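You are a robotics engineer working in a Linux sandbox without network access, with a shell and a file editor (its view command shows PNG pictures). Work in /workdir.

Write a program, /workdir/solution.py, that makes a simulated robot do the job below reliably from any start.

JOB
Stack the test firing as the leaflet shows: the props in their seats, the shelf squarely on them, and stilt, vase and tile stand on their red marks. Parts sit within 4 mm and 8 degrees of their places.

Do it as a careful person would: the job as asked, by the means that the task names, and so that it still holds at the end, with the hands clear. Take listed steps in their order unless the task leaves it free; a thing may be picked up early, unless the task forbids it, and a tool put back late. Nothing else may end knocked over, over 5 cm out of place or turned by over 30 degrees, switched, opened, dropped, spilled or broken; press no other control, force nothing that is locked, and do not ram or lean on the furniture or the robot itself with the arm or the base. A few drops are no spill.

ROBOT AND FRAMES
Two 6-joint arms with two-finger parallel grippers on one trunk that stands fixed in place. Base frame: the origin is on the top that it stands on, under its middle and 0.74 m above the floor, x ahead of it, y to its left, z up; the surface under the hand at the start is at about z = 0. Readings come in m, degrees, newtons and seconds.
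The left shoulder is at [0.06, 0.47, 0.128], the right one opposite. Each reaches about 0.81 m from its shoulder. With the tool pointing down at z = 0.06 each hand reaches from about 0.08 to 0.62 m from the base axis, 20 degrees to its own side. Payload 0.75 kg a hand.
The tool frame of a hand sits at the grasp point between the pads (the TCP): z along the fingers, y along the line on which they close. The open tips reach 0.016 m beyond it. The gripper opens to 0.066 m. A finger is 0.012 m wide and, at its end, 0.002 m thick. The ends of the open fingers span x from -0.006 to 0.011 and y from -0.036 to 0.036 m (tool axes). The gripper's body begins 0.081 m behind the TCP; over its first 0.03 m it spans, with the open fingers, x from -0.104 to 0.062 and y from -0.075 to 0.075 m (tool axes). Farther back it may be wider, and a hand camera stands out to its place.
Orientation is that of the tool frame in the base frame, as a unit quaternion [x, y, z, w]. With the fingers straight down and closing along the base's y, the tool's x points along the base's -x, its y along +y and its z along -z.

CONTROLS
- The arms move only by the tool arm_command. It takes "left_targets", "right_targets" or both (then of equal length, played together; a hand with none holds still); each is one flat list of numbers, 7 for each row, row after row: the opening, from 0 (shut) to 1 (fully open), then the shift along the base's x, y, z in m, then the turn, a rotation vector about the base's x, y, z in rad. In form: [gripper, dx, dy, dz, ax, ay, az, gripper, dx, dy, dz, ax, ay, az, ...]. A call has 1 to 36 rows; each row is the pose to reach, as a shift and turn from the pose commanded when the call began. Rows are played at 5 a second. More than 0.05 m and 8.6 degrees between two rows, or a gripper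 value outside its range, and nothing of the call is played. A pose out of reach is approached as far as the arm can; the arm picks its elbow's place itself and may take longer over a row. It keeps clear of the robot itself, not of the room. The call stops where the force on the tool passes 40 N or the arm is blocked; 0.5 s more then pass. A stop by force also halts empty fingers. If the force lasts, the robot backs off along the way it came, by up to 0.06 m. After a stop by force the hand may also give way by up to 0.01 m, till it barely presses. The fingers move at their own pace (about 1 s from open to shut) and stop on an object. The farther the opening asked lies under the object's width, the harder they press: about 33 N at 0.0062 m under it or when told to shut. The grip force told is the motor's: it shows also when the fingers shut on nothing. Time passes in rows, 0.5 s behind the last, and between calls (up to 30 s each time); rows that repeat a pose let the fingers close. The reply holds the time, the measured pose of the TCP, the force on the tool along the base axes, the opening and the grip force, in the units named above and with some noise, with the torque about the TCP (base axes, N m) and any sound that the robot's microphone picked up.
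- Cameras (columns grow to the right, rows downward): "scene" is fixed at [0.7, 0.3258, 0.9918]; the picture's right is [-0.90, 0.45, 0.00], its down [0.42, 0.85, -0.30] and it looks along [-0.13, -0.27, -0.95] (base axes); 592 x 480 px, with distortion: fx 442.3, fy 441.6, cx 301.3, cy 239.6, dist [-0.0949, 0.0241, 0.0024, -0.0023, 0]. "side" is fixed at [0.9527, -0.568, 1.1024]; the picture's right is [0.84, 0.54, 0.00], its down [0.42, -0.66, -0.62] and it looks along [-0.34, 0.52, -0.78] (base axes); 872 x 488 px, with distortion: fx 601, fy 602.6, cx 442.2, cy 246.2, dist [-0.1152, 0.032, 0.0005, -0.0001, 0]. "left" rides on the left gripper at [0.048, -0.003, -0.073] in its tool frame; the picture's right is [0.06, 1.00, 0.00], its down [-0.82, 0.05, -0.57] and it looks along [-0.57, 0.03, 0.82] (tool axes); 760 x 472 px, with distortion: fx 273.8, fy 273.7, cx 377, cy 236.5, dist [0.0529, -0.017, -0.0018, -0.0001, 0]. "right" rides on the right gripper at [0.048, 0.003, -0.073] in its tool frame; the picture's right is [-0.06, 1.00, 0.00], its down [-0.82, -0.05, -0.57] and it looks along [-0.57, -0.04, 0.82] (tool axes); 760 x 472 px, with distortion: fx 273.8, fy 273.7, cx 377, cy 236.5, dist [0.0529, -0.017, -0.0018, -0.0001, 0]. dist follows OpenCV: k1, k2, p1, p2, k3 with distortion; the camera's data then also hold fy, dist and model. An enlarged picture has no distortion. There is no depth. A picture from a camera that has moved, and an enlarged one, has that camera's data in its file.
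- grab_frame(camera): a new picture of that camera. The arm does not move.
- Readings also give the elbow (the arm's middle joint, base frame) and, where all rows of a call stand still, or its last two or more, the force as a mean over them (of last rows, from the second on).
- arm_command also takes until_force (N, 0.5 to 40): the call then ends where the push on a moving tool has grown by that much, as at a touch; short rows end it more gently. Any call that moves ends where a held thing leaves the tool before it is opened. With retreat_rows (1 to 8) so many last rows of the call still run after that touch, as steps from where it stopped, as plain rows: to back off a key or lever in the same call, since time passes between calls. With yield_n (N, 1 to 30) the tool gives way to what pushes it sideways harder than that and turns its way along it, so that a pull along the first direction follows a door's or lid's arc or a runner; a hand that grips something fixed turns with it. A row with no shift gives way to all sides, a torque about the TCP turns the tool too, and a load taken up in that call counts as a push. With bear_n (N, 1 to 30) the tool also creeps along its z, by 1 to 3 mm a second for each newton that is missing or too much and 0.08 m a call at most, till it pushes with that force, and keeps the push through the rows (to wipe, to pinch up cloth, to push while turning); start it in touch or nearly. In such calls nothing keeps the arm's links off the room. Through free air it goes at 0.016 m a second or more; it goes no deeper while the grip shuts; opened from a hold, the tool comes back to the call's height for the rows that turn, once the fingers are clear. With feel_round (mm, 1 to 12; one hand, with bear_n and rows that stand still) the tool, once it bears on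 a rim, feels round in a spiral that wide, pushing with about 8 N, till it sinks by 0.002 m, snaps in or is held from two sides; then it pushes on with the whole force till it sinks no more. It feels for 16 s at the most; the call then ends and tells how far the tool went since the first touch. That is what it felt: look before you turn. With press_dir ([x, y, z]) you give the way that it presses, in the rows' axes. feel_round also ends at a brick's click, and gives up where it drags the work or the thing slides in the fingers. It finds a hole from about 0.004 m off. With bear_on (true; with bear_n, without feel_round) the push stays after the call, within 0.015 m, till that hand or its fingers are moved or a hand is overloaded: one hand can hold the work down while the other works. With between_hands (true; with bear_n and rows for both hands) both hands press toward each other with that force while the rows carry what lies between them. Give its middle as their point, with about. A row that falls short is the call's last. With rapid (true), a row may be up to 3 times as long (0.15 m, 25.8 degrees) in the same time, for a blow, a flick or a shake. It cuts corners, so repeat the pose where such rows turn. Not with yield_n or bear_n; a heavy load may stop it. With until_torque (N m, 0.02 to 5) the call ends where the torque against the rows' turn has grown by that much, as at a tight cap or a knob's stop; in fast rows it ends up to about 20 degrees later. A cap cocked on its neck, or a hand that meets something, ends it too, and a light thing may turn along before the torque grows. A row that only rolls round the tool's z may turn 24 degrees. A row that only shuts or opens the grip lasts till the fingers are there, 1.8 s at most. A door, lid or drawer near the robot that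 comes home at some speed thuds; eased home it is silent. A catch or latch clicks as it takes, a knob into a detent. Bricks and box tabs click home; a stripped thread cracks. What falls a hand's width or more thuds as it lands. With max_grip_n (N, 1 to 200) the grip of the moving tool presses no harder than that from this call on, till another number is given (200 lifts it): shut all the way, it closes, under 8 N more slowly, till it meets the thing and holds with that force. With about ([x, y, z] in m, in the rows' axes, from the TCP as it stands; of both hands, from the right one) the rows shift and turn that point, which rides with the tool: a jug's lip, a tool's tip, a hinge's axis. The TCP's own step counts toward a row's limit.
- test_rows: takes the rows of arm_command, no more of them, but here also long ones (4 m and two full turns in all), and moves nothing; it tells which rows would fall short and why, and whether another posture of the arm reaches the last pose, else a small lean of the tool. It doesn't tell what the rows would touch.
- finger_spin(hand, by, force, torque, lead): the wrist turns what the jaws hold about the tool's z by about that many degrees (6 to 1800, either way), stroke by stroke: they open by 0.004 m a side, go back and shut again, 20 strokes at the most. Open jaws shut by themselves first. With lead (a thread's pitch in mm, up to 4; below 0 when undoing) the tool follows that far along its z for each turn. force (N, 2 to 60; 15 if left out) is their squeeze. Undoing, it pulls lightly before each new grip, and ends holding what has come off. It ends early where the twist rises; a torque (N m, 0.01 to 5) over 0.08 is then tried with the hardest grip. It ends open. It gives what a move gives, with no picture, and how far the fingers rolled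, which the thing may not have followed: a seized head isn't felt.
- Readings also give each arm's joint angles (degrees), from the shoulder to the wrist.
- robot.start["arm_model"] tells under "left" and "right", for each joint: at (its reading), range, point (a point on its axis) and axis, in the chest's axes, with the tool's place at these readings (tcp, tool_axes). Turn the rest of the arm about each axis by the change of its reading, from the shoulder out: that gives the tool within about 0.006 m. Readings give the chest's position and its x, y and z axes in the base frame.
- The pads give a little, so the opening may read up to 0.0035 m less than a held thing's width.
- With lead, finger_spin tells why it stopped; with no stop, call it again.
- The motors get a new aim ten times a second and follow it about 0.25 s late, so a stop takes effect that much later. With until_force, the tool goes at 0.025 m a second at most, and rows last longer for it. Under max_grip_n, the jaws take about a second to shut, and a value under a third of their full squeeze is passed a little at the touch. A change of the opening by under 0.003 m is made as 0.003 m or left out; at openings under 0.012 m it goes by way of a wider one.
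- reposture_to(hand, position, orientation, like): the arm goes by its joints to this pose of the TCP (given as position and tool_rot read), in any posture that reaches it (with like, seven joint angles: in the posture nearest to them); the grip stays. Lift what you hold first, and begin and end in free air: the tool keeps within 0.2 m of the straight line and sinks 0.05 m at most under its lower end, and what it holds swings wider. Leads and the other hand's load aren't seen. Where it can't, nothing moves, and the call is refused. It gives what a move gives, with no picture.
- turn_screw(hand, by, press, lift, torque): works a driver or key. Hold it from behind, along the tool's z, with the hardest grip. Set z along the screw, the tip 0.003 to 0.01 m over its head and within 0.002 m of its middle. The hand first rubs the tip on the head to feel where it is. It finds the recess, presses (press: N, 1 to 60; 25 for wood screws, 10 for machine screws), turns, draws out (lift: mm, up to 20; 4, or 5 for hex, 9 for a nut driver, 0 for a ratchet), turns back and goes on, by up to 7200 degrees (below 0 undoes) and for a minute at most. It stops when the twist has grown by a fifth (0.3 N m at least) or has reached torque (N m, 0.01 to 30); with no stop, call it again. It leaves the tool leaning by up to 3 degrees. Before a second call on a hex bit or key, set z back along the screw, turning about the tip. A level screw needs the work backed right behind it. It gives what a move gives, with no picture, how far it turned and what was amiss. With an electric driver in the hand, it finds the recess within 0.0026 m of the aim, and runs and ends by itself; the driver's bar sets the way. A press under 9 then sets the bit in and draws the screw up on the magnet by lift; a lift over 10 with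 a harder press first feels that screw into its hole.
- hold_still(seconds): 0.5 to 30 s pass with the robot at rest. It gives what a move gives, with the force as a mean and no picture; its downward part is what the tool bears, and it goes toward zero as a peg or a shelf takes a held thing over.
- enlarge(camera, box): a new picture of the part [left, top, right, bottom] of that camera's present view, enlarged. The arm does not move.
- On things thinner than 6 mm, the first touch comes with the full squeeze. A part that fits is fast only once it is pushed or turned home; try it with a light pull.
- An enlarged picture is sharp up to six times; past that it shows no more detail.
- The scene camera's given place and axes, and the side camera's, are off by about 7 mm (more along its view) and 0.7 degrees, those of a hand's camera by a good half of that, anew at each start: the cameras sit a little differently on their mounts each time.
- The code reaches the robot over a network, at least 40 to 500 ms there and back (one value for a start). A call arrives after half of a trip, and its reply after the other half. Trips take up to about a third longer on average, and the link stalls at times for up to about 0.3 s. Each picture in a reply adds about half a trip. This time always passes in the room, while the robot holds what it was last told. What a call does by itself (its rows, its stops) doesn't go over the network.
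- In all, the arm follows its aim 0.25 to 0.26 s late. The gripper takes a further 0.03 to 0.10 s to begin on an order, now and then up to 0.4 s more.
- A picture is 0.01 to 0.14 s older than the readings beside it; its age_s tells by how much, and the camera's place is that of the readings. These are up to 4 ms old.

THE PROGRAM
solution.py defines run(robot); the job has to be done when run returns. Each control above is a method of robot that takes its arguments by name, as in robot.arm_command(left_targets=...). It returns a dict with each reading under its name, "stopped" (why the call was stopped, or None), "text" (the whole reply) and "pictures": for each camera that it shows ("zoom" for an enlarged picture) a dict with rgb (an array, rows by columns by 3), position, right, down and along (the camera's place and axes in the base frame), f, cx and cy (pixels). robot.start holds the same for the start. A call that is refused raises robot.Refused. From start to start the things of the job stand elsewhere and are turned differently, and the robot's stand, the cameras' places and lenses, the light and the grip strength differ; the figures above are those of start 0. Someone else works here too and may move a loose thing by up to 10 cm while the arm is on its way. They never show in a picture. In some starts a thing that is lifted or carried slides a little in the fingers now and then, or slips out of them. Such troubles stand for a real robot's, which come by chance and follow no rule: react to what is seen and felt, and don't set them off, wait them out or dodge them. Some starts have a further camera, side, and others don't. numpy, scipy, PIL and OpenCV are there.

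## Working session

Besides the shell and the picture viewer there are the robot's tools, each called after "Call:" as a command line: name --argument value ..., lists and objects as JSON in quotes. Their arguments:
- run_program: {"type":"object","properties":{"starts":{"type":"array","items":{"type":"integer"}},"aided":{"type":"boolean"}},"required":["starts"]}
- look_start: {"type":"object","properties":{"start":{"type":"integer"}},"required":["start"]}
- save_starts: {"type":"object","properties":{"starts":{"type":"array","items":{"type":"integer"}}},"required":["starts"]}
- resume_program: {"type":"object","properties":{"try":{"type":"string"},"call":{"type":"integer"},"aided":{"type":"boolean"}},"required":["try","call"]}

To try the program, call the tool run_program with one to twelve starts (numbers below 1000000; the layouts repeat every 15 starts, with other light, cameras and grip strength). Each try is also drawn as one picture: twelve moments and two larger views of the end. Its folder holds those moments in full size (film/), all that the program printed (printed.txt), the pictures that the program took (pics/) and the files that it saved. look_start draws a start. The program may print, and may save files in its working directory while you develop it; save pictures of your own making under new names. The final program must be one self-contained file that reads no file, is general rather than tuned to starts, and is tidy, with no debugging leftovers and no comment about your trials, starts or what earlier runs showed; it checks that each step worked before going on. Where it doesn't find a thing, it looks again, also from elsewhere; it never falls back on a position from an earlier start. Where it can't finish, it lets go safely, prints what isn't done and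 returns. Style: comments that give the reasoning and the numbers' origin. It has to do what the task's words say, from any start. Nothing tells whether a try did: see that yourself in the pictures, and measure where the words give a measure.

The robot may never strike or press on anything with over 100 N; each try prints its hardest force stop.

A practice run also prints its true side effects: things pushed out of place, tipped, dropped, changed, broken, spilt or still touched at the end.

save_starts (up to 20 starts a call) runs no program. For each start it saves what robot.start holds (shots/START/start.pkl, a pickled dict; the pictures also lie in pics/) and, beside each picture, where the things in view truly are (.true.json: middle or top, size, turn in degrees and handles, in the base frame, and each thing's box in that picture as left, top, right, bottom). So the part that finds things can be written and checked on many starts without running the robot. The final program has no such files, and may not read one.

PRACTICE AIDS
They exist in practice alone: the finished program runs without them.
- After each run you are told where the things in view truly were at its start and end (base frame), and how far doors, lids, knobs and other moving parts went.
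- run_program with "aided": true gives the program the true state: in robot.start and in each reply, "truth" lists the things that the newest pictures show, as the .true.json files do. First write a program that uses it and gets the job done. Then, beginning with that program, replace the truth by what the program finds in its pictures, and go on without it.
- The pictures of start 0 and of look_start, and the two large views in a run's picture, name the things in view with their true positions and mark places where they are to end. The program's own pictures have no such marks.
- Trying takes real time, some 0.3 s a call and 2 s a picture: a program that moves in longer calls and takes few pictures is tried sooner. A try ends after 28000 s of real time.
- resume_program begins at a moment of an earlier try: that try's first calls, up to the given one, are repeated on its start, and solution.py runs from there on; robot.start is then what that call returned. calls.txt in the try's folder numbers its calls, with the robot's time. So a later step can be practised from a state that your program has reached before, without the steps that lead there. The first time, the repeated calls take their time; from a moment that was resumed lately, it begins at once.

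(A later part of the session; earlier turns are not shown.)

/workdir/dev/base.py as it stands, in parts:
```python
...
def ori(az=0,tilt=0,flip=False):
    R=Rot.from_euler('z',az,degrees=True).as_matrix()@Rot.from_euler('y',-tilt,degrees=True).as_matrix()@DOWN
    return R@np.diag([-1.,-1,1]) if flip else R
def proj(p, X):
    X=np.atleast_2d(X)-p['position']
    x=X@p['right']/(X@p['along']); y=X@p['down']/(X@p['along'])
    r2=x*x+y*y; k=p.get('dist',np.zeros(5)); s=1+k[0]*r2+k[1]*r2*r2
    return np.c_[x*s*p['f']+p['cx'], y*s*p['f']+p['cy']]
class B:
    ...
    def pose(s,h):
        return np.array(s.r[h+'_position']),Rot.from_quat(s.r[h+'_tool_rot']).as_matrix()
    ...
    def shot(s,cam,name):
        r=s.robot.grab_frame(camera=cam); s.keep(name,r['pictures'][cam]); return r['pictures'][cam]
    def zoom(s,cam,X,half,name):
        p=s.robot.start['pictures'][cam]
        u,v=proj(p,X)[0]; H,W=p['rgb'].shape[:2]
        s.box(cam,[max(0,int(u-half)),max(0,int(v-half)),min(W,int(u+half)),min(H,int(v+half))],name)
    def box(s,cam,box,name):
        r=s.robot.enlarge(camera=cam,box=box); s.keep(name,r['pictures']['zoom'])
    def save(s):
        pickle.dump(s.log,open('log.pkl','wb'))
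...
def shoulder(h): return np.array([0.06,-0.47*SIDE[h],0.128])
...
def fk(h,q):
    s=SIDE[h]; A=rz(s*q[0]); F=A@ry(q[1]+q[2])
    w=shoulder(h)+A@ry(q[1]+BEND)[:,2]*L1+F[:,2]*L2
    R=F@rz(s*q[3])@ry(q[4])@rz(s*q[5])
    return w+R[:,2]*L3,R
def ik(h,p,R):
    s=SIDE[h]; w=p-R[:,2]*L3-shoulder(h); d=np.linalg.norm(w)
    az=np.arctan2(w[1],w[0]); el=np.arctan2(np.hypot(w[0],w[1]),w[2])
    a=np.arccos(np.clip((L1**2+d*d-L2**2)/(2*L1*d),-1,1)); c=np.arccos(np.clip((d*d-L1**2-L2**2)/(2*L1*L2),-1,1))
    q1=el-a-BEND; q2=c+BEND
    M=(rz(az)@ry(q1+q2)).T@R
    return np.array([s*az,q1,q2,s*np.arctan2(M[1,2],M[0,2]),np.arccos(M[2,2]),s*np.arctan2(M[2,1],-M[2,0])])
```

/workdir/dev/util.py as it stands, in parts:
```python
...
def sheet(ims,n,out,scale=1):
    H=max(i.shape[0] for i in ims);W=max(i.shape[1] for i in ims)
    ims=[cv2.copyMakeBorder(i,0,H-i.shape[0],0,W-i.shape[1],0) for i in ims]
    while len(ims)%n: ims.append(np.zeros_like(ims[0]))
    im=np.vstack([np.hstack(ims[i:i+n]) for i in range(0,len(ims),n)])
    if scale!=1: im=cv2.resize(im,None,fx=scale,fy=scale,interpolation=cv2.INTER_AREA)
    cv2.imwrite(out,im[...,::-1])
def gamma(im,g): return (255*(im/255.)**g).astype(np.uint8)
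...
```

View /workdir/v/a.png

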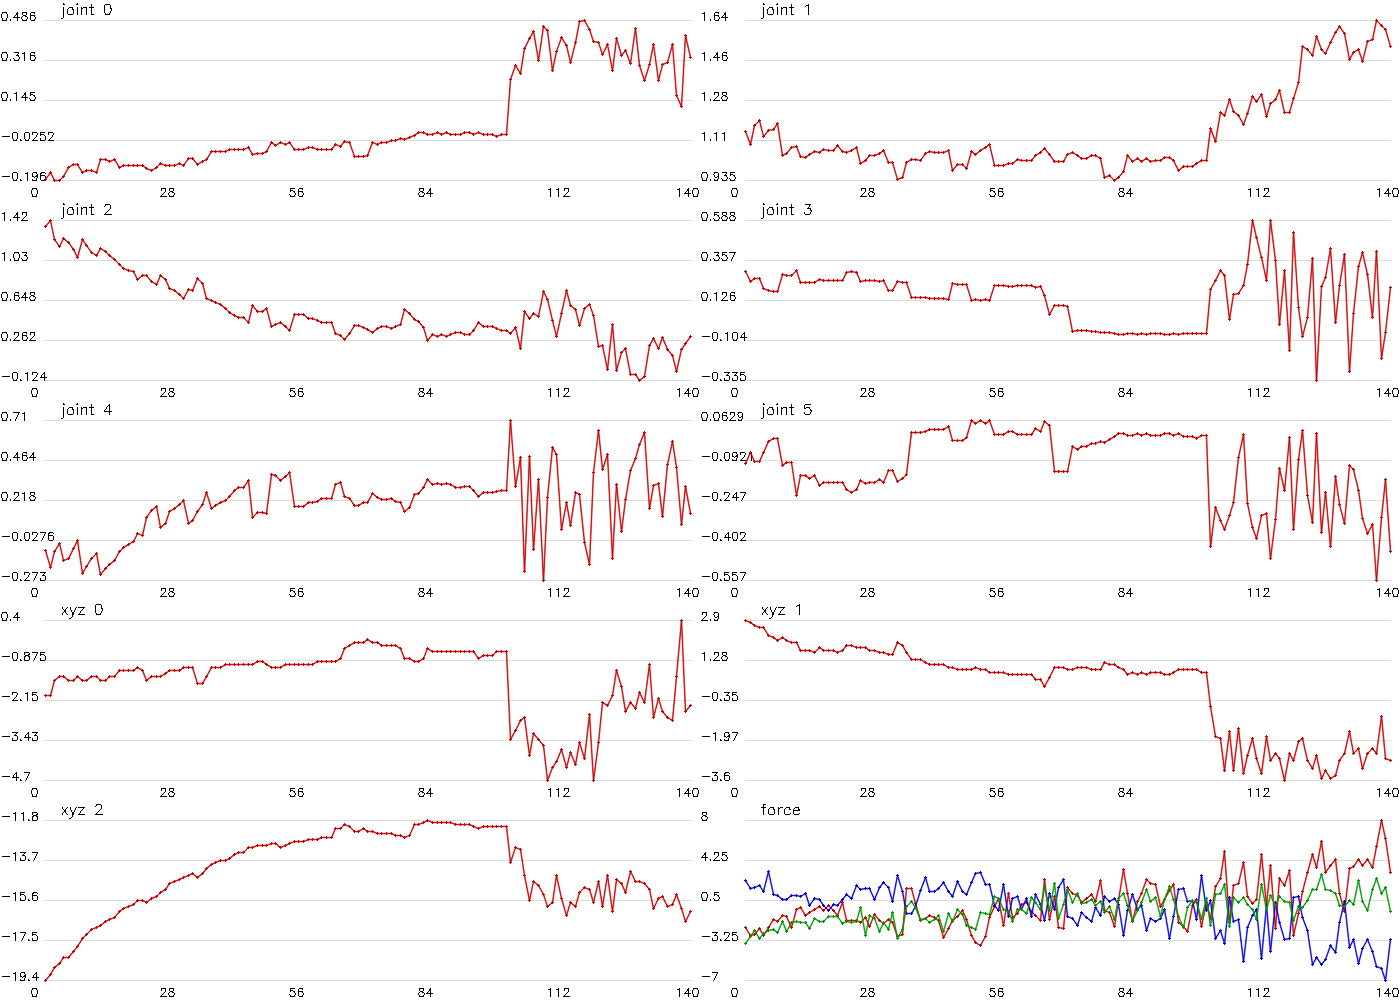

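```bash
cd /workdir; cat >> dev/base.py <<'EOF'
def jgo(b,h,p,R,g=None,roll=None):
    """line in position, joint-wise in orientation"""
    p=np.array(p,float); p0,R0=b.pose(h); q0=ik(h,p0,R0); q1=ik(h,p,R)
    d=np.linalg.norm(p-R[:,2]*L3-shoulder(h))
    if g is not None: b.g[h]=g
    n=int(max(2,np.linalg.norm(p-p0)/0.03,np.degrees(np.abs(q1-q0).sum())/7))+1
    for a in range(0,n,34):
        rows=[]
        pa=p0+(p-p0)*a/n; Ra=fk(h,q0+(q1-q0)*a/n)[1]
        for i in range(a+1,min(n,a+34)+1):
            Ri=fk(h,q0+(q1-q0)*i/n)[1]
            rows.append([b.g[h],*(p0+(p-p0)*i/n-pa),*Rot.from_matrix(Ri@Ra.T).as_rotvec()])
        rows+=[rows[-1]]*2
        b.r=b.robot.arm_command(**{h+'_targets':[float(v) for r in rows for v in r]})
        if b.r['stopped']: print('STOP',b.r['stopped'])
    print(h,p,'reach',round(d,3),'err',((b.pose(h)[0]-p)*1e3).round(1),b.r[h+'_joint angles'])
EOF
cat > dev/e4.py <<'EOF'
def run(robot):
    b=B(robot); t0=time.time()
    dy=[t for t in robot.start['truth'] if 'slab' in t['name']][0]['centre'][1]-0.09
    D=np.array([0,dy,0])
    jgo(b,'right',[0.36,-0.48,0.26],ori(0)); jgo(b,'left',[0.36,0.52,0.26],ori(0))
    for cam in ('scene','side'):
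        b.shot(cam,cam)
        for nm,X in dict(props=[0.535,-0.143,0.04],stilt=[0.54,0.3,0.02],shelf=[0.4,0.325,0.04],vase=[0.40,-0.14,0.04],slab=[0.435,0.09,0.04]).items():
            b.zoom(cam,X+D,65 if nm in('slab','shelf') else 50,cam+'_'+nm)
    def visit(h,name,P,az,tilt,flip=False,zoom=True):
        P=np.array(P)+D; R=ori(az,tilt,flip)
        p0,R0=b.pose(h)
        if p0[2]<0.15: jgo(b,h,[p0[0],p0[1],0.16],R0)
        up=P.copy(); up[2]=max(P[2],0.16); up[:2]-=0.03*R[:2,2]
        jgo(b,h,up,R); jgo(b,h,P,R)
        b.shot(h,h+'_'+name)
        if zoom: b.box(h,[190,30,570,266],h+'_'+name+'_z')
    visit('left','bowlside',[0.52,0.42,0.075],-70,40)
    visit('left','shelfside',[0.42,0.47,0.075],-90,40)
    visit('left','bowl',[0.54,0.345,0.095],-15,10)
    visit('left','stilt',[0.54,0.25,0.07],-25,10)
    visit('left','shelf',[0.4,0.325,0.10],0,0)
    visit('left','slab',[0.435,0.09,0.10],-40,20)
    visit('left','slab2',[0.435,0.09,0.12],-75,30)
    visit('left','slabf',[0.435,0.09,0.12],-75,30,True)
    visit('left','slabf2',[0.40,0.09,0.15],-90,20,True)
    jgo(b,'left',[0.40,0.2,0.2],ori(-75,20,True))
    jgo(b,'left',[0.36,0.52,0.26],ori(0))
    visit('right','vaseside',[0.385,-0.29,0.075],90,40)
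    visit('right','propside',[0.52,-0.29,0.075],80,40)
    visit('right','props',[0.53,-0.143,0.13],35,25)
    visit('right','vase',[0.385,-0.2,0.135],40,0)
    visit('right','tiles',[0.38,-0.09,0.12],10,10)
    visit('right','stand',[0.457,-0.11,0.125],90,25)
    visit('right','slab',[0.44,0.03,0.12],55,35)
    visit('right','slabf',[0.44,0.03,0.13],90,40,True)
    visit('right','standf',[0.457,-0.11,0.135],90,30,True)
    b.save(); print('real',time.time()-t0)
EOF
cat dev/base.py dev/e4.py > solution.py
```

```text
(no output)
```

Call:
run_program --starts '[7,4,6]' --aided true

```text
start 7: the program ran to its end; ended at 182 s after 106 calls; force stops 0; side effects: none; picture: runs/010_start7/film.png
truly, at the start (base frame, m): kiln prop middle [0.54, -0.205, 0.044], turned 90.0 degrees; kiln prop middle [0.528, -0.143, 0.044], turned 90.0 degrees; kiln prop middle [0.54, -0.081, 0.044], turned 90.0 degrees; crown stilt middle [0.54, 0.25, 0.019], turned 90.0 degrees; glazed tea bowl middle [0.54, 0.345, 0.03], turned 90.0 degrees; slotted kiln shelf middle [0.4, 0.325, 0.047], turned 90.0 degrees; glazed bud vase middle [0.385, -0.2, 0.047], turned 90.0 degrees; tile stand middle [0.457, -0.11, 0.021], turned 90.0 degrees; dipped test tile middle [0.37, -0.06, 0.042], turned 90.0 degrees; dipped test tile middle [0.37, -0.12, 0.042], turned 90.0 degrees; test firing leaflet middle [0.188, 0.105, 0.133], turned 90.0 degrees; kiln floor slab middle [0.435, 0.09, 0.027], turned 90.0 degrees; kiln ware board middle [0.455, 0.09, 0.021], turned 90.0 degrees
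truly, at the end (base frame, m): kiln prop middle [0.54, -0.205, 0.044], turned 90.0 degrees; kiln prop middle [0.528, -0.143, 0.044], turned 90.0 degrees; kiln prop middle [0.54, -0.081, 0.044], turned 90.0 degrees; crown stilt middle [0.54, 0.25, 0.019], turned 90.0 degrees; glazed tea bowl middle [0.54, 0.345, 0.03], turned 90.0 degrees; slotted kiln shelf middle [0.4, 0.325, 0.047], turned 90.0 degrees; glazed bud vase middle [0.385, -0.2, 0.047], turned 90.0 degrees; tile stand middle [0.457, -0.11, 0.021], turned 90.0 degrees; dipped test tile middle [0.37, -0.06, 0.042], turned 90.0 degrees; dipped test tile middle [0.37, -0.12, 0.042], turned 90.0 degrees; kiln floor slab middle [0.435, 0.09, 0.027], turned 90.0 degrees; kiln ware board middle [0.455, 0.09, 0.021], turned 90.0 degrees; test firing leaflet middle [0.188, 0.105, 0.133], turned 90.0 degrees
ach 0.377 err [-3.5  0.3 -9.3] [9.3, -0.3, 0.0, 114.8, 43.8, 66.9, -99.3]
right [ 0.5167 -0.309   0.16  ] reach 0.473 err [-0.1  3.3  3. ] [5.1, 17.3, 0.0, 88.3, 41.6, 68.2, -89.1]
right [ 0.52  -0.29   0.075] reach 0.452 err [ 3.2 -5.6  4.2] [6.3, 24.3, 0.0, 94.6, 47.0, 57.3, -98.6]
right [ 0.5232 -0.2956  0.16  ] reach 0.478 err [ -1.6   2.7 -15.9] [6.6, 20.1, 0.0, 87.7, 42.2, 66.6, -88.3]
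right [ 0.5196 -0.1503  0.16  ] reach 0.521 err [ 0.5 -2.9  8.4] [35.2, 24.4, 0.0, 70.5, -1.9, 61.0, -0.6]
right [ 0.53  -0.143  0.13 ] reach 0.521 err [0.9 2.6 6.9] [35.1, 27.5, 0.0, 72.1, -0.6, 54.3, 0.3]
right [ 0.5309 -0.1404  0.16  ] reach 0.531 err [ -2.5  -1.4 -14.2] [35.2, 27.5, 0.0, 70.0, -0.5, 57.9, 0.4]
right [ 0.385 -0.2    0.16 ] reach 0.482 err [3.9 1.9 7.7] [39.5, 13.4, 0.0, 84.0, 0.2, 82.0, 0.0]
right [ 0.385 -0.2    0.135] reach 0.47 err [-1.  -1.5  2.3] [39.6, 13.4, 0.0, 89.9, 0.0, 76.3, -0.2]
right [ 0.384  -0.2015  0.16  ] reach 0.479 err [-3.  -1.3 -7.6] [39.7, 13.1, 0.0, 87.5, 0.0, 80.4, -0.2]
right [ 0.3749 -0.0909  0.16  ] reach 0.52 err [4.6 1.2 8.7] [53.4, 22.5, 0.0, 70.9, -8.6, 79.0, 43.6]
right [ 0.38 -0.09  0.12] reach 0.507 err [-2.9  3.6  5.1] [53.2, 23.5, 0.0, 77.6, -7.4, 70.8, 44.4]
right [ 0.3771 -0.0864  0.16  ] reach 0.521 err [ -1.9  -3.  -16.2] [53.2, 23.6, 0.0, 73.8, -7.2, 76.5, 44.4]
right [ 0.457  -0.1227  0.16  ] reach 0.522 err [-0.5  1.3  9.5] [32.8, 25.9, 0.0, 68.4, 23.8, 75.0, -61.0]
right [ 0.457 -0.11   0.125] reach 0.515 err [ 5.  -2.   5.1] [34.1, 27.0, 0.0, 74.2, 23.0, 65.1, -63.0]
right [ 0.462 -0.112  0.16 ] reach 0.528 err [ -1.8  -0.9 -13.5] [34.2, 27.0, 0.0, 70.7, 22.0, 69.8, -61.3]
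right [0.4301 0.0159 0.16  ] reach 0.534 err [ 0.1 -0.7  3.7] [52.7, 29.2, 0.0, 67.0, -0.2, 49.1, -2.5]
right [0.44 0.03 0.12] reach 0.537 err [-3.3  1.2  2. ] [52.7, 34.1, 0.0, 67.0, 1.9, 43.8, -3.2]
right [0.4367 0.0312 0.16  ] reach 0.548 err [  0.3   1.6 -12.4] [52.7, 34.2, 0.0, 61.6, 1.9, 50.2, -3.3]
right [0.44   0.0107 0.16  ] reach 0.55 err [ 0.8  2.2 13.2] [43.5, 37.8, 0.0, 51.0, 28.3, 68.1, 127.8]
right [0.44 0.03 0.13] reach 0.554 err [ 4.3 -3.1  3.2] [43.9, 38.3, 0.0, 59.7, 33.5, 55.9, 122.3]
right [0.4443 0.0269 0.16  ] reach 0.561 err [ -2.2  -0.9 -13.5] [44.0, 38.3, 0.0, 56.6, 32.1, 59.7, 124.5]
right [ 0.457 -0.125  0.16 ] reach 0.51 err [1.7 6.6 3.3] [31.9, 23.7, 0.0, 74.7, 28.6, 67.3, 114.3]
right [ 0.457 -0.11   0.135] reach 0.508 err [ 0.4 -3.8 11.3] [32.8, 23.7, 0.0, 77.9, 28.1, 62.8, 113.2]
real 75.77268195152283

start 4: the program ran to its end; ended at 210 s after 106 calls; force stops 0; side effects: none; picture: runs/010_start4/film.png
truly, at the start (base frame, m): kiln prop middle [0.54, -0.205, 0.044], turned 90.0 degrees; kiln prop middle [0.528, -0.143, 0.044], turned 90.0 degrees; kiln prop middle [0.54, -0.081, 0.044], turned 90.0 degrees; crown stilt middle [0.54, 0.25, 0.019], turned 90.0 degrees; glazed tea bowl middle [0.54, 0.345, 0.03], turned 90.0 degrees; slotted kiln shelf middle [0.4, 0.325, 0.047], turned 90.0 degrees; glazed bud vase middle [0.385, -0.2, 0.047], turned 90.0 degrees; tile stand middle [0.457, -0.11, 0.021], turned 90.0 degrees; dipped test tile middle [0.37, -0.06, 0.042], turned 90.0 degrees; dipped test tile middle [0.37, -0.12, 0.042], turned 90.0 degrees; test firing leaflet middle [0.181, 0.018, 0.133], turned 94.0 degrees; kiln floor slab middle [0.435, 0.09, 0.027], turned 90.0 degrees; kiln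 ware board middle [0.455, 0.09, 0.021], turned 90.0 degrees
truly, at the end (base frame, m): kiln prop middle [0.54, -0.205, 0.044], turned 90.0 degrees; kiln prop middle [0.528, -0.143, 0.044], turned 90.0 degrees; kiln prop middle [0.54, -0.081, 0.044], turned 90.0 degrees; crown stilt middle [0.54, 0.25, 0.019], turned 90.0 degrees; glazed tea bowl middle [0.54, 0.345, 0.03], turned 90.0 degrees; slotted kiln shelf middle [0.4, 0.325, 0.047], turned 90.0 degrees; glazed bud vase middle [0.385, -0.2, 0.047], turned 90.0 degrees; tile stand middle [0.457, -0.11, 0.021], turned 90.0 degrees; dipped test tile middle [0.37, -0.06, 0.042], turned 90.0 degrees; dipped test tile middle [0.37, -0.12, 0.042], turned 90.0 degrees; kiln floor slab middle [0.435, 0.09, 0.027], turned 90.0 degrees; kiln ware board middle [0.455, 0.09, 0.021], turned 90.0 degrees; test firing leaflet middle [0.181, 0.018, 0.133], turned 94.0 degrees
rr [ -2.5   0.1 -10.7] [9.2, -0.4, 0.0, 115.2, 43.7, 66.4, -99.3]
right [ 0.5167 -0.309   0.16  ] reach 0.473 err [-3.6  3.8  3.7] [5.1, 16.7, 0.0, 89.0, 41.8, 68.2, -90.2]
right [ 0.52  -0.29   0.075] reach 0.452 err [ 4.4 -3.2  4.1] [6.6, 24.6, 0.0, 94.0, 46.6, 57.4, -97.4]
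right [ 0.5244 -0.2932  0.16  ] reach 0.48 err [ -1.9   0.  -14.8] [6.6, 20.2, 0.0, 87.2, 41.8, 66.9, -87.3]
right [ 0.5196 -0.1503  0.16  ] reach 0.521 err [ 0.7 -1.7  7.5] [35.2, 24.6, 0.0, 70.4, -1.8, 60.9, -0.7]
right [ 0.53  -0.143  0.13 ] reach 0.521 err [1.3 4.1 5.5] [35.2, 27.8, 0.0, 71.9, -0.4, 54.3, 0.5]
right [ 0.5313 -0.1389  0.16  ] reach 0.532 err [ -2.4  -1.7 -12.7] [35.2, 27.8, 0.0, 69.2, -0.4, 58.6, 0.5]
right [ 0.385 -0.2    0.16 ] reach 0.482 err [6.4 1.5 7.1] [39.3, 13.7, 0.0, 83.7, 0.1, 82.1, -0.3]
right [ 0.385 -0.2    0.135] reach 0.47 err [-1.7 -2.2  1.5] [39.7, 13.5, 0.0, 89.9, -0.1, 76.5, -0.3]
right [ 0.3833 -0.2022  0.16  ] reach 0.479 err [-3.3 -0.6 -4.5] [39.9, 12.6, 0.0, 87.5, -0.1, 80.6, -0.2]
right [ 0.3749 -0.0909  0.16  ] reach 0.52 err [ 1.9 -0.4  5.7] [53.4, 22.1, 0.0, 72.1, -8.4, 78.5, 43.8]
right [ 0.38 -0.09  0.12] reach 0.507 err [-1.8  4.9  5.3] [53.2, 23.7, 0.0, 77.2, -7.5, 70.8, 44.9]
right [ 0.3782 -0.0851  0.16  ] reach 0.522 err [ -1.7  -2.6 -14.6] [53.2, 23.7, 0.0, 73.3, -7.3, 76.6, 44.7]
right [ 0.457  -0.1227  0.16  ] reach 0.522 err [0.8 1.2 9. ] [32.7, 26.1, 0.0, 68.2, 23.9, 75.0, -61.2]
right [ 0.457 -0.11   0.125] reach 0.515 err [ 4.4 -3.4  4. ] [34.2, 26.8, 0.0, 74.6, 22.5, 64.9, -62.7]
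right [ 0.4614 -0.1134  0.16  ] reach 0.527 err [ -1.9  -1.2 -13.8] [34.2, 26.8, 0.0, 71.0, 21.7, 69.8, -60.9]
right [0.4301 0.0159 0.16  ] reach 0.534 err [ 0.3 -0.8  5.2] [52.7, 29.1, 0.0, 67.0, -0.4, 49.2, -2.4]
right [0.44 0.03 0.12] reach 0.537 err [-2.8  3.2  2.4] [52.7, 34.4, 0.0, 66.4, 2.0, 43.9, -3.4]
right [0.4372 0.0332 0.16  ] reach 0.549 err [  0.2   1.  -10.5] [52.7, 34.4, 0.0, 60.8, 2.0, 50.6, -3.4]
right [0.44   0.0107 0.16  ] reach 0.55 err [-0.7  2.8 10.3] [43.7, 37.3, 0.0, 52.5, 28.5, 66.8, 127.4]
right [0.44 0.03 0.13] reach 0.554 err [ 5.5 -4.1  5.4] [43.7, 38.5, 0.0, 58.8, 33.6, 56.9, 122.3]
right [0.4455 0.0259 0.16  ] reach 0.562 err [ -1.5  -0.5 -11.2] [43.7, 38.5, 0.0, 56.0, 32.4, 60.2, 124.5]
right [ 0.457 -0.125  0.16 ] reach 0.51 err [-1.2  4.4  0.7] [32.0, 23.2, 0.0, 75.9, 28.3, 66.9, 113.7]
right [ 0.457 -0.11   0.135] reach 0.508 err [ 1.6 -3.9 12.2] [32.8, 23.8, 0.0, 77.6, 28.0, 62.8, 113.1]
real 82.51475167274475

start 6: the program ran to its end; ended at 197 s after 106 calls; force stops 0; side effects: none; picture: runs/010_start6/film.png
truly, at the start (base frame, m): kiln prop middle [0.54, -0.205, 0.044], turned 90.0 degrees; kiln prop middle [0.528, -0.143, 0.044], turned 90.0 degrees; kiln prop middle [0.54, -0.081, 0.044], turned 90.0 degrees; crown stilt middle [0.54, 0.25, 0.019], turned 90.0 degrees; glazed tea bowl middle [0.54, 0.345, 0.03], turned 90.0 degrees; slotted kiln shelf middle [0.4, 0.325, 0.047], turned 90.0 degrees; glazed bud vase middle [0.385, -0.2, 0.047], turned 90.0 degrees; tile stand middle [0.457, -0.11, 0.021], turned 90.0 degrees; dipped test tile middle [0.37, -0.06, 0.042], turned 90.0 degrees; dipped test tile middle [0.37, -0.12, 0.042], turned 90.0 degrees; test firing leaflet middle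 [0.174, 0.041, 0.133], turned 85.0 degrees; kiln floor slab middle [0.435, 0.09, 0.027], turned 90.0 degrees; kiln ware board middle [0.455, 0.09, 0.021], turned 90.0 degrees
truly, at the end (base frame, m): kiln prop middle [0.54, -0.205, 0.044], turned 90.0 degrees; kiln prop middle [0.528, -0.143, 0.044], turned 90.0 degrees; kiln prop middle [0.54, -0.081, 0.044], turned 90.0 degrees; crown stilt middle [0.54, 0.25, 0.019], turned 90.0 degrees; glazed tea bowl middle [0.54, 0.345, 0.03], turned 90.0 degrees; slotted kiln shelf middle [0.4, 0.325, 0.047], turned 90.0 degrees; glazed bud vase middle [0.385, -0.2, 0.047], turned 90.0 degrees; tile stand middle [0.457, -0.11, 0.021], turned 90.0 degrees; dipped test tile middle [0.37, -0.06, 0.042], turned 90.0 degrees; dipped test tile middle [0.37, -0.12, 0.042], turned 90.0 degrees; kiln floor slab middle [0.435, 0.09, 0.027], turned 90.0 degrees; kiln ware board middle [0.455, 0.09, 0.021], turned 90.0 degrees; test firing leaflet middle [0.174, 0.041, 0.133], turned 85.0 degrees
[ -4.5  -0.2 -10.2] [9.0, -0.3, 0.0, 114.9, 43.6, 67.3, -99.2]
right [ 0.5167 -0.309   0.16  ] reach 0.473 err [-0.1  3.9  1.9] [5.1, 17.5, 0.0, 88.2, 41.6, 68.3, -89.6]
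right [ 0.52  -0.29   0.075] reach 0.452 err [ 3.4 -4.1  6. ] [6.5, 24.0, 0.0, 94.7, 47.0, 56.9, -98.0]
right [ 0.5234 -0.2941  0.16  ] reach 0.477 err [ -2.8   0.2 -18. ] [6.5, 19.8, 0.0, 88.5, 42.2, 65.9, -88.4]
right [ 0.5196 -0.1503  0.16  ] reach 0.521 err [ 2.9 -1.   9.7] [35.4, 24.8, 0.0, 69.8, -2.5, 61.0, 0.1]
right [ 0.53  -0.143  0.13 ] reach 0.521 err [-0.7  5.5  6.8] [35.3, 27.9, 0.0, 71.4, 0.0, 55.2, 0.0]
right [ 0.5293 -0.1375  0.16  ] reach 0.533 err [ -2.9  -2.1 -13.8] [35.3, 27.8, 0.0, 69.3, 0.0, 58.9, -0.1]
right [ 0.385 -0.2    0.16 ] reach 0.482 err [6.8 0.7 6.2] [39.1, 13.4, 0.0, 84.4, 0.1, 81.3, -0.4]
right [ 0.385 -0.2    0.135] reach 0.47 err [-1.7 -0.6  3.7] [39.8, 13.4, 0.0, 89.6, 0.0, 76.7, -0.3]
right [ 0.3833 -0.2006  0.16  ] reach 0.48 err [-2.9 -2.  -8.3] [39.9, 13.0, 0.0, 87.6, -0.1, 80.3, -0.3]
right [ 0.3749 -0.0909  0.16  ] reach 0.52 err [ 0.  -1.8  7.7] [53.5, 21.7, 0.0, 72.4, -8.5, 78.8, 44.0]
right [ 0.38 -0.09  0.12] reach 0.507 err [-0.4  5.5  5.1] [53.3, 24.2, 0.0, 76.6, -7.6, 71.2, 44.9]
right [ 0.3796 -0.0845  0.16  ] reach 0.524 err [ -2.3  -2.7 -14.7] [53.2, 24.1, 0.0, 72.7, -7.3, 76.9, 44.8]
right [ 0.457  -0.1227  0.16  ] reach 0.522 err [ 0.8  1.3 10.7] [32.7, 25.9, 0.0, 68.2, 23.9, 75.0, -61.1]
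right [ 0.457 -0.11   0.125] reach 0.515 err [ 5.6 -3.2  4.7] [34.1, 27.1, 0.0, 73.9, 22.5, 65.5, -62.7]
right [ 0.4626 -0.1132  0.16  ] reach 0.529 err [ -2.6  -1.4 -13.7] [34.1, 27.0, 0.0, 70.7, 21.8, 70.1, -61.1]
right [0.4301 0.0159 0.16  ] reach 0.534 err [ 0.2 -0.1  4.7] [52.8, 29.4, 0.0, 66.5, -0.3, 49.6, -2.8]
right [0.44 0.03 0.12] reach 0.537 err [-1.8  3.4  3.6] [52.7, 34.4, 0.0, 66.5, 1.8, 43.5, -3.3]
right [0.4382 0.0334 0.16  ] reach 0.548 err [ -0.8  -0.8 -16. ] [52.7, 34.2, 0.0, 62.2, 1.7, 49.4, -3.3]
right [0.44   0.0107 0.16  ] reach 0.55 err [ 0.2  2.5 13.5] [43.7, 37.2, 0.0, 52.1, 28.3, 67.1, 127.9]
right [0.44 0.03 0.13] reach 0.554 err [ 5.4 -3.7  3.7] [43.6, 38.6, 0.0, 58.9, 33.9, 56.8, 122.1]
right [0.4454 0.0263 0.16  ] reach 0.562 err [ -1.7  -0.5 -10.2] [43.7, 38.4, 0.0, 55.9, 32.7, 60.3, 124.4]
right [ 0.457 -0.125  0.16 ] reach 0.51 err [-0.6  6.   0.6] [32.1, 23.5, 0.0, 75.5, 28.1, 67.0, 113.9]
right [ 0.457 -0.11   0.135] reach 0.508 err [ 1.  -5.2 12.9] [32.7, 23.6, 0.0, 77.8, 28.1, 62.9, 113.2]
real 79.91277408599854
```

```bash
cd /workdir/dev; python3 - <<'EOF'
from util import *
L=pickle.load(open('../runs/010_start7/log.pkl','rb'))
ims=[]
for e in L:
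    if e['name'].startswith(('left','right')) and not e['name'].endswith('_z'):
        im=e['pic']['rgb'].copy(); cv2.putText(im,e['name'],(5,460),0,0.8,(255,255,0),2); ims.append(im)
sheet(ims,3,'../v/a.png',0.75)
EOF
```

```text
(no output)
```

View /workdir/v/a.png

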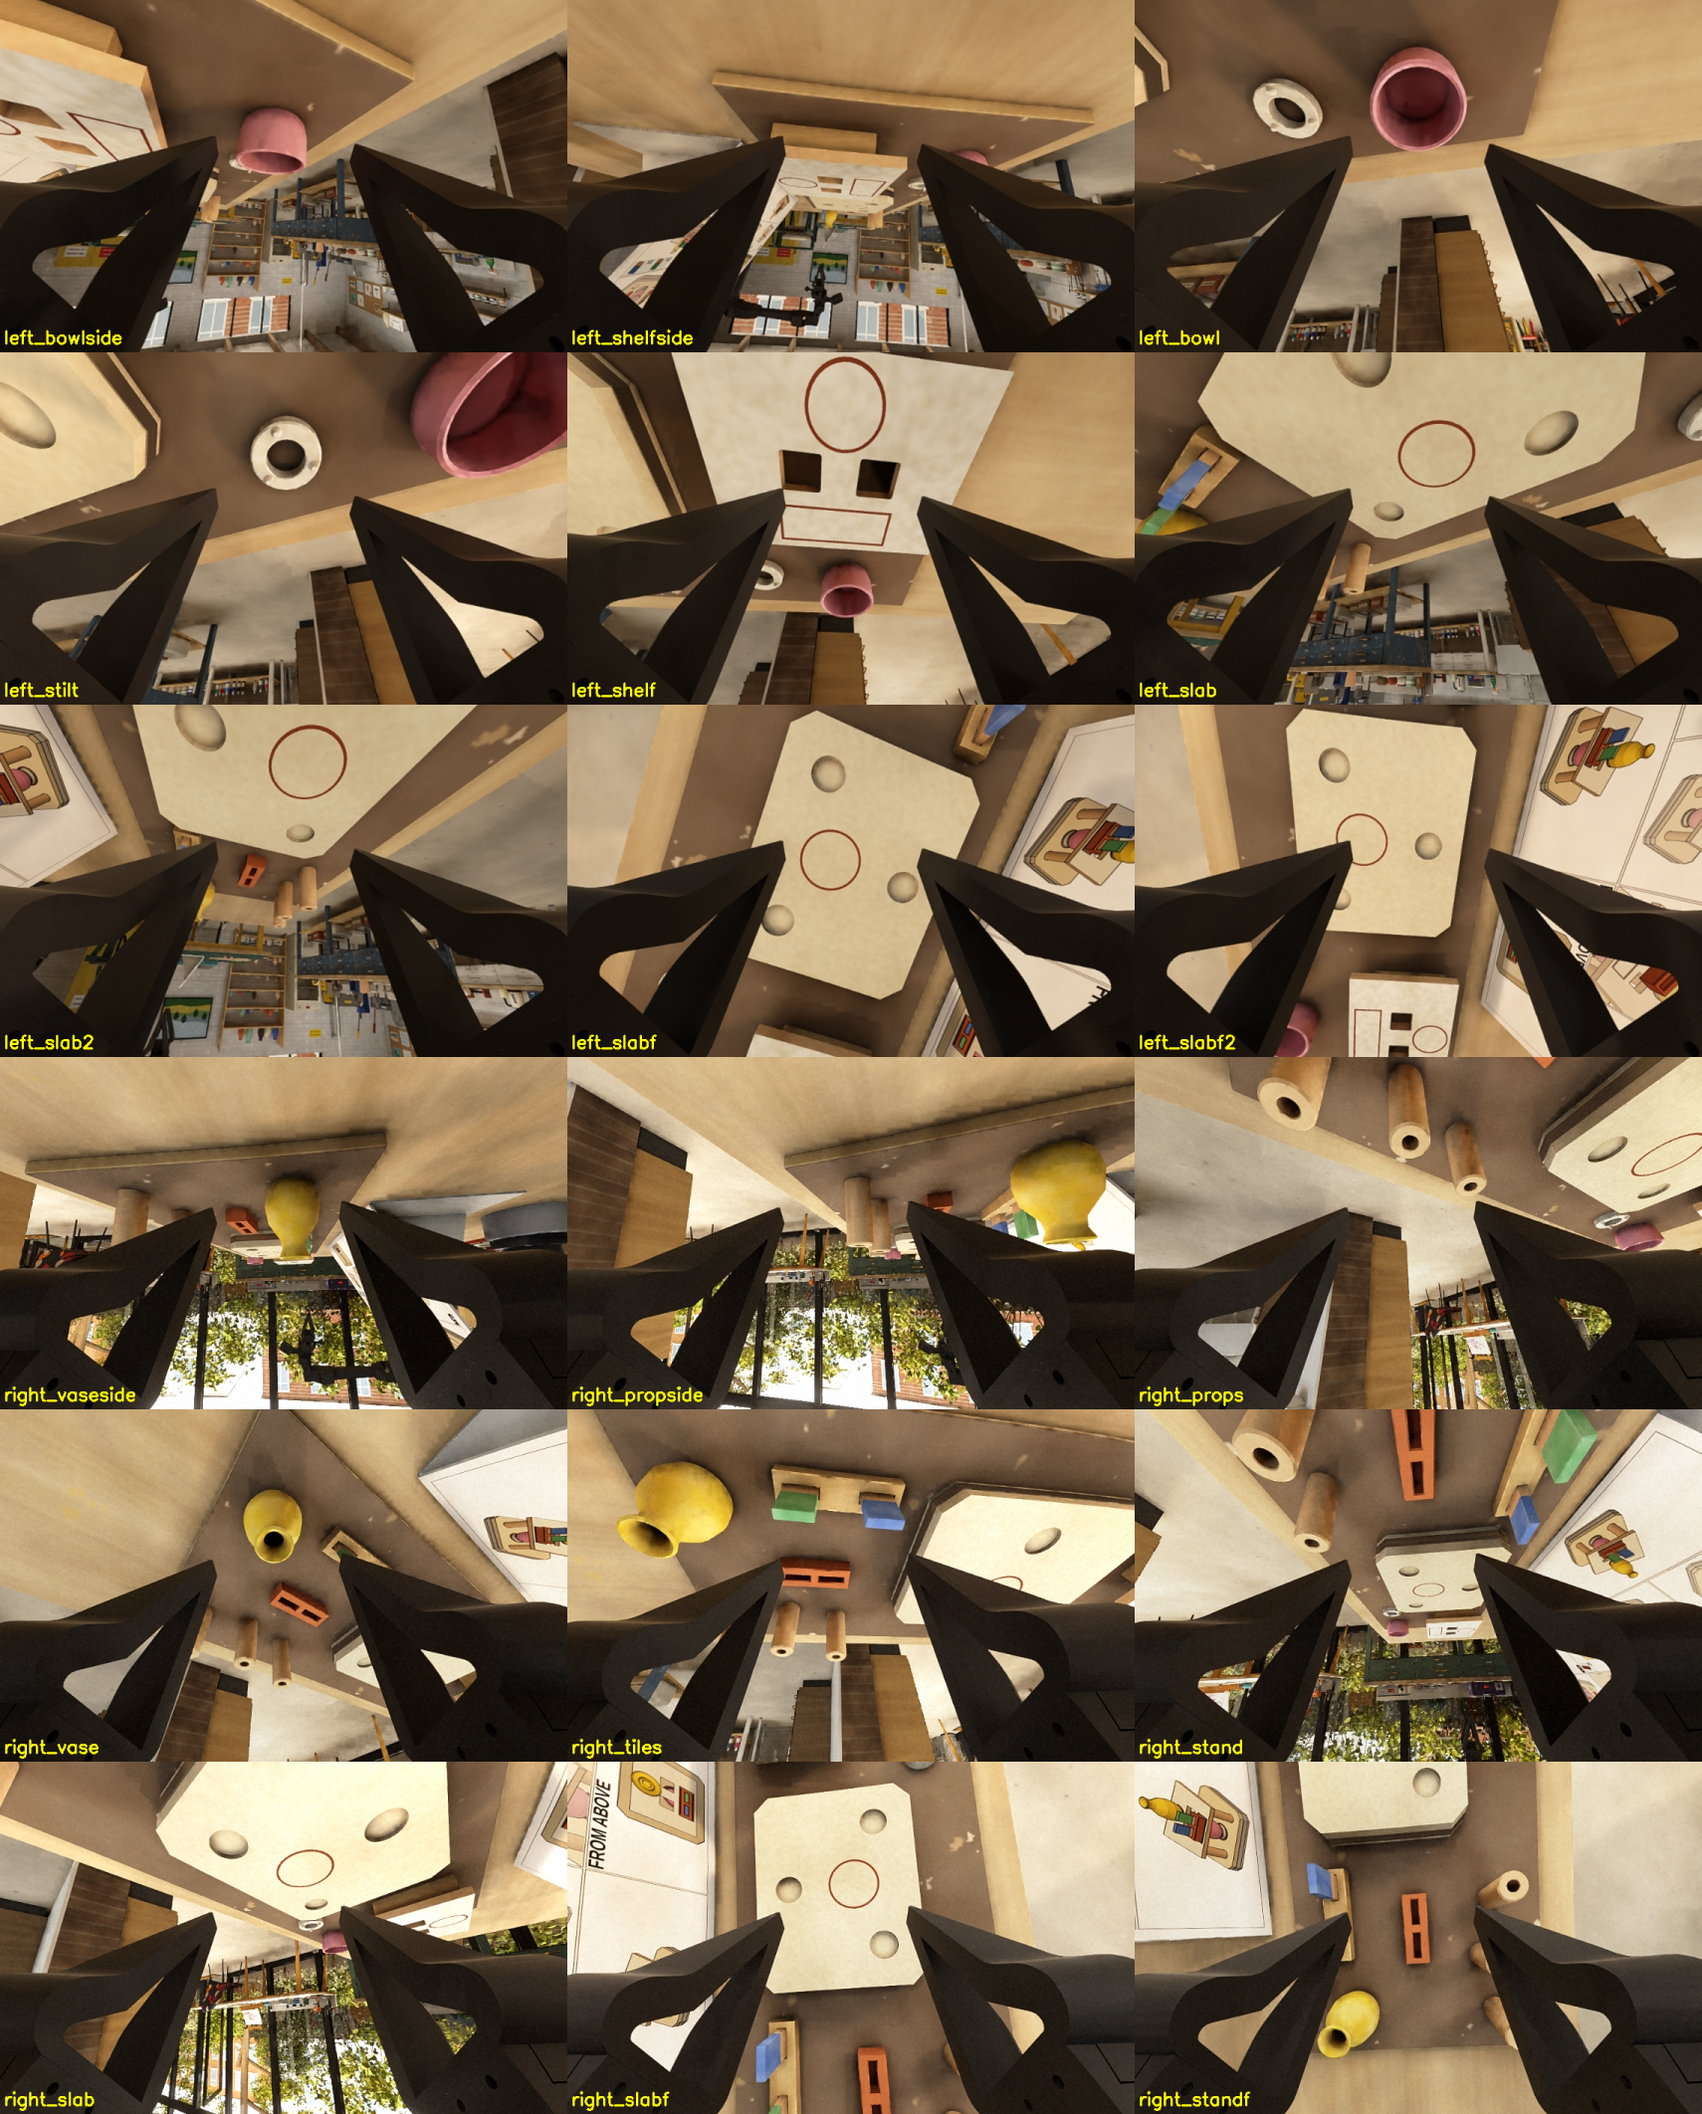

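```bash
cd /workdir/dev; python3 - <<'EOF'
from util import *; from base import *
L={e['name']:e for e in pickle.load(open('../runs/010_start4/log.pkl','rb'))}
def rect(name,c,hx,hy,res):
    pic=L[name]['pic']
    ys=np.arange(-hy,hy,res); xs=np.arange(-hx,hx,res)
    Y,X=np.meshgrid(ys,xs); P=np.c_[X.ravel()+c[0],Y.ravel()+c[1],np.full(X.size,c[2])]
    u=proj(pic,P).reshape(*X.shape,2).astype(np.float32)
    im=cv2.remap(pic['rgb'],u[...,0],u[...,1],cv2.INTER_CUBIC)
    for x in np.arange(-0.12,0.121,0.01):
        for y in np.arange(-0.12,0.121,0.01):
            cv2.circle(im,(int(round((y+hy)/res)),int(round((x+hx)/res))),1,(0,0,255),-1)
    return im
sheet([rect('scene_slab',[0.435,0.09,0.042],0.1,0.11,0.00025),rect('scene_shelf',[0.4,0.325,0.052],0.1,0.11,0.00025)],2,'../v/a.png')
L={e['name']:e for e in pickle.load(open('../runs/010_start7/log.pkl','rb'))}
sheet([gamma(L[n]['pic']['rgb'],0.8) for n in 'left_bowlside_z left_shelfside_z left_stilt_z left_slab_z right_vaseside_z right_props_z right_tiles_z right_stand_z'.split()],2,'../v/b.png')
EOF
```

```text
(no output)
```

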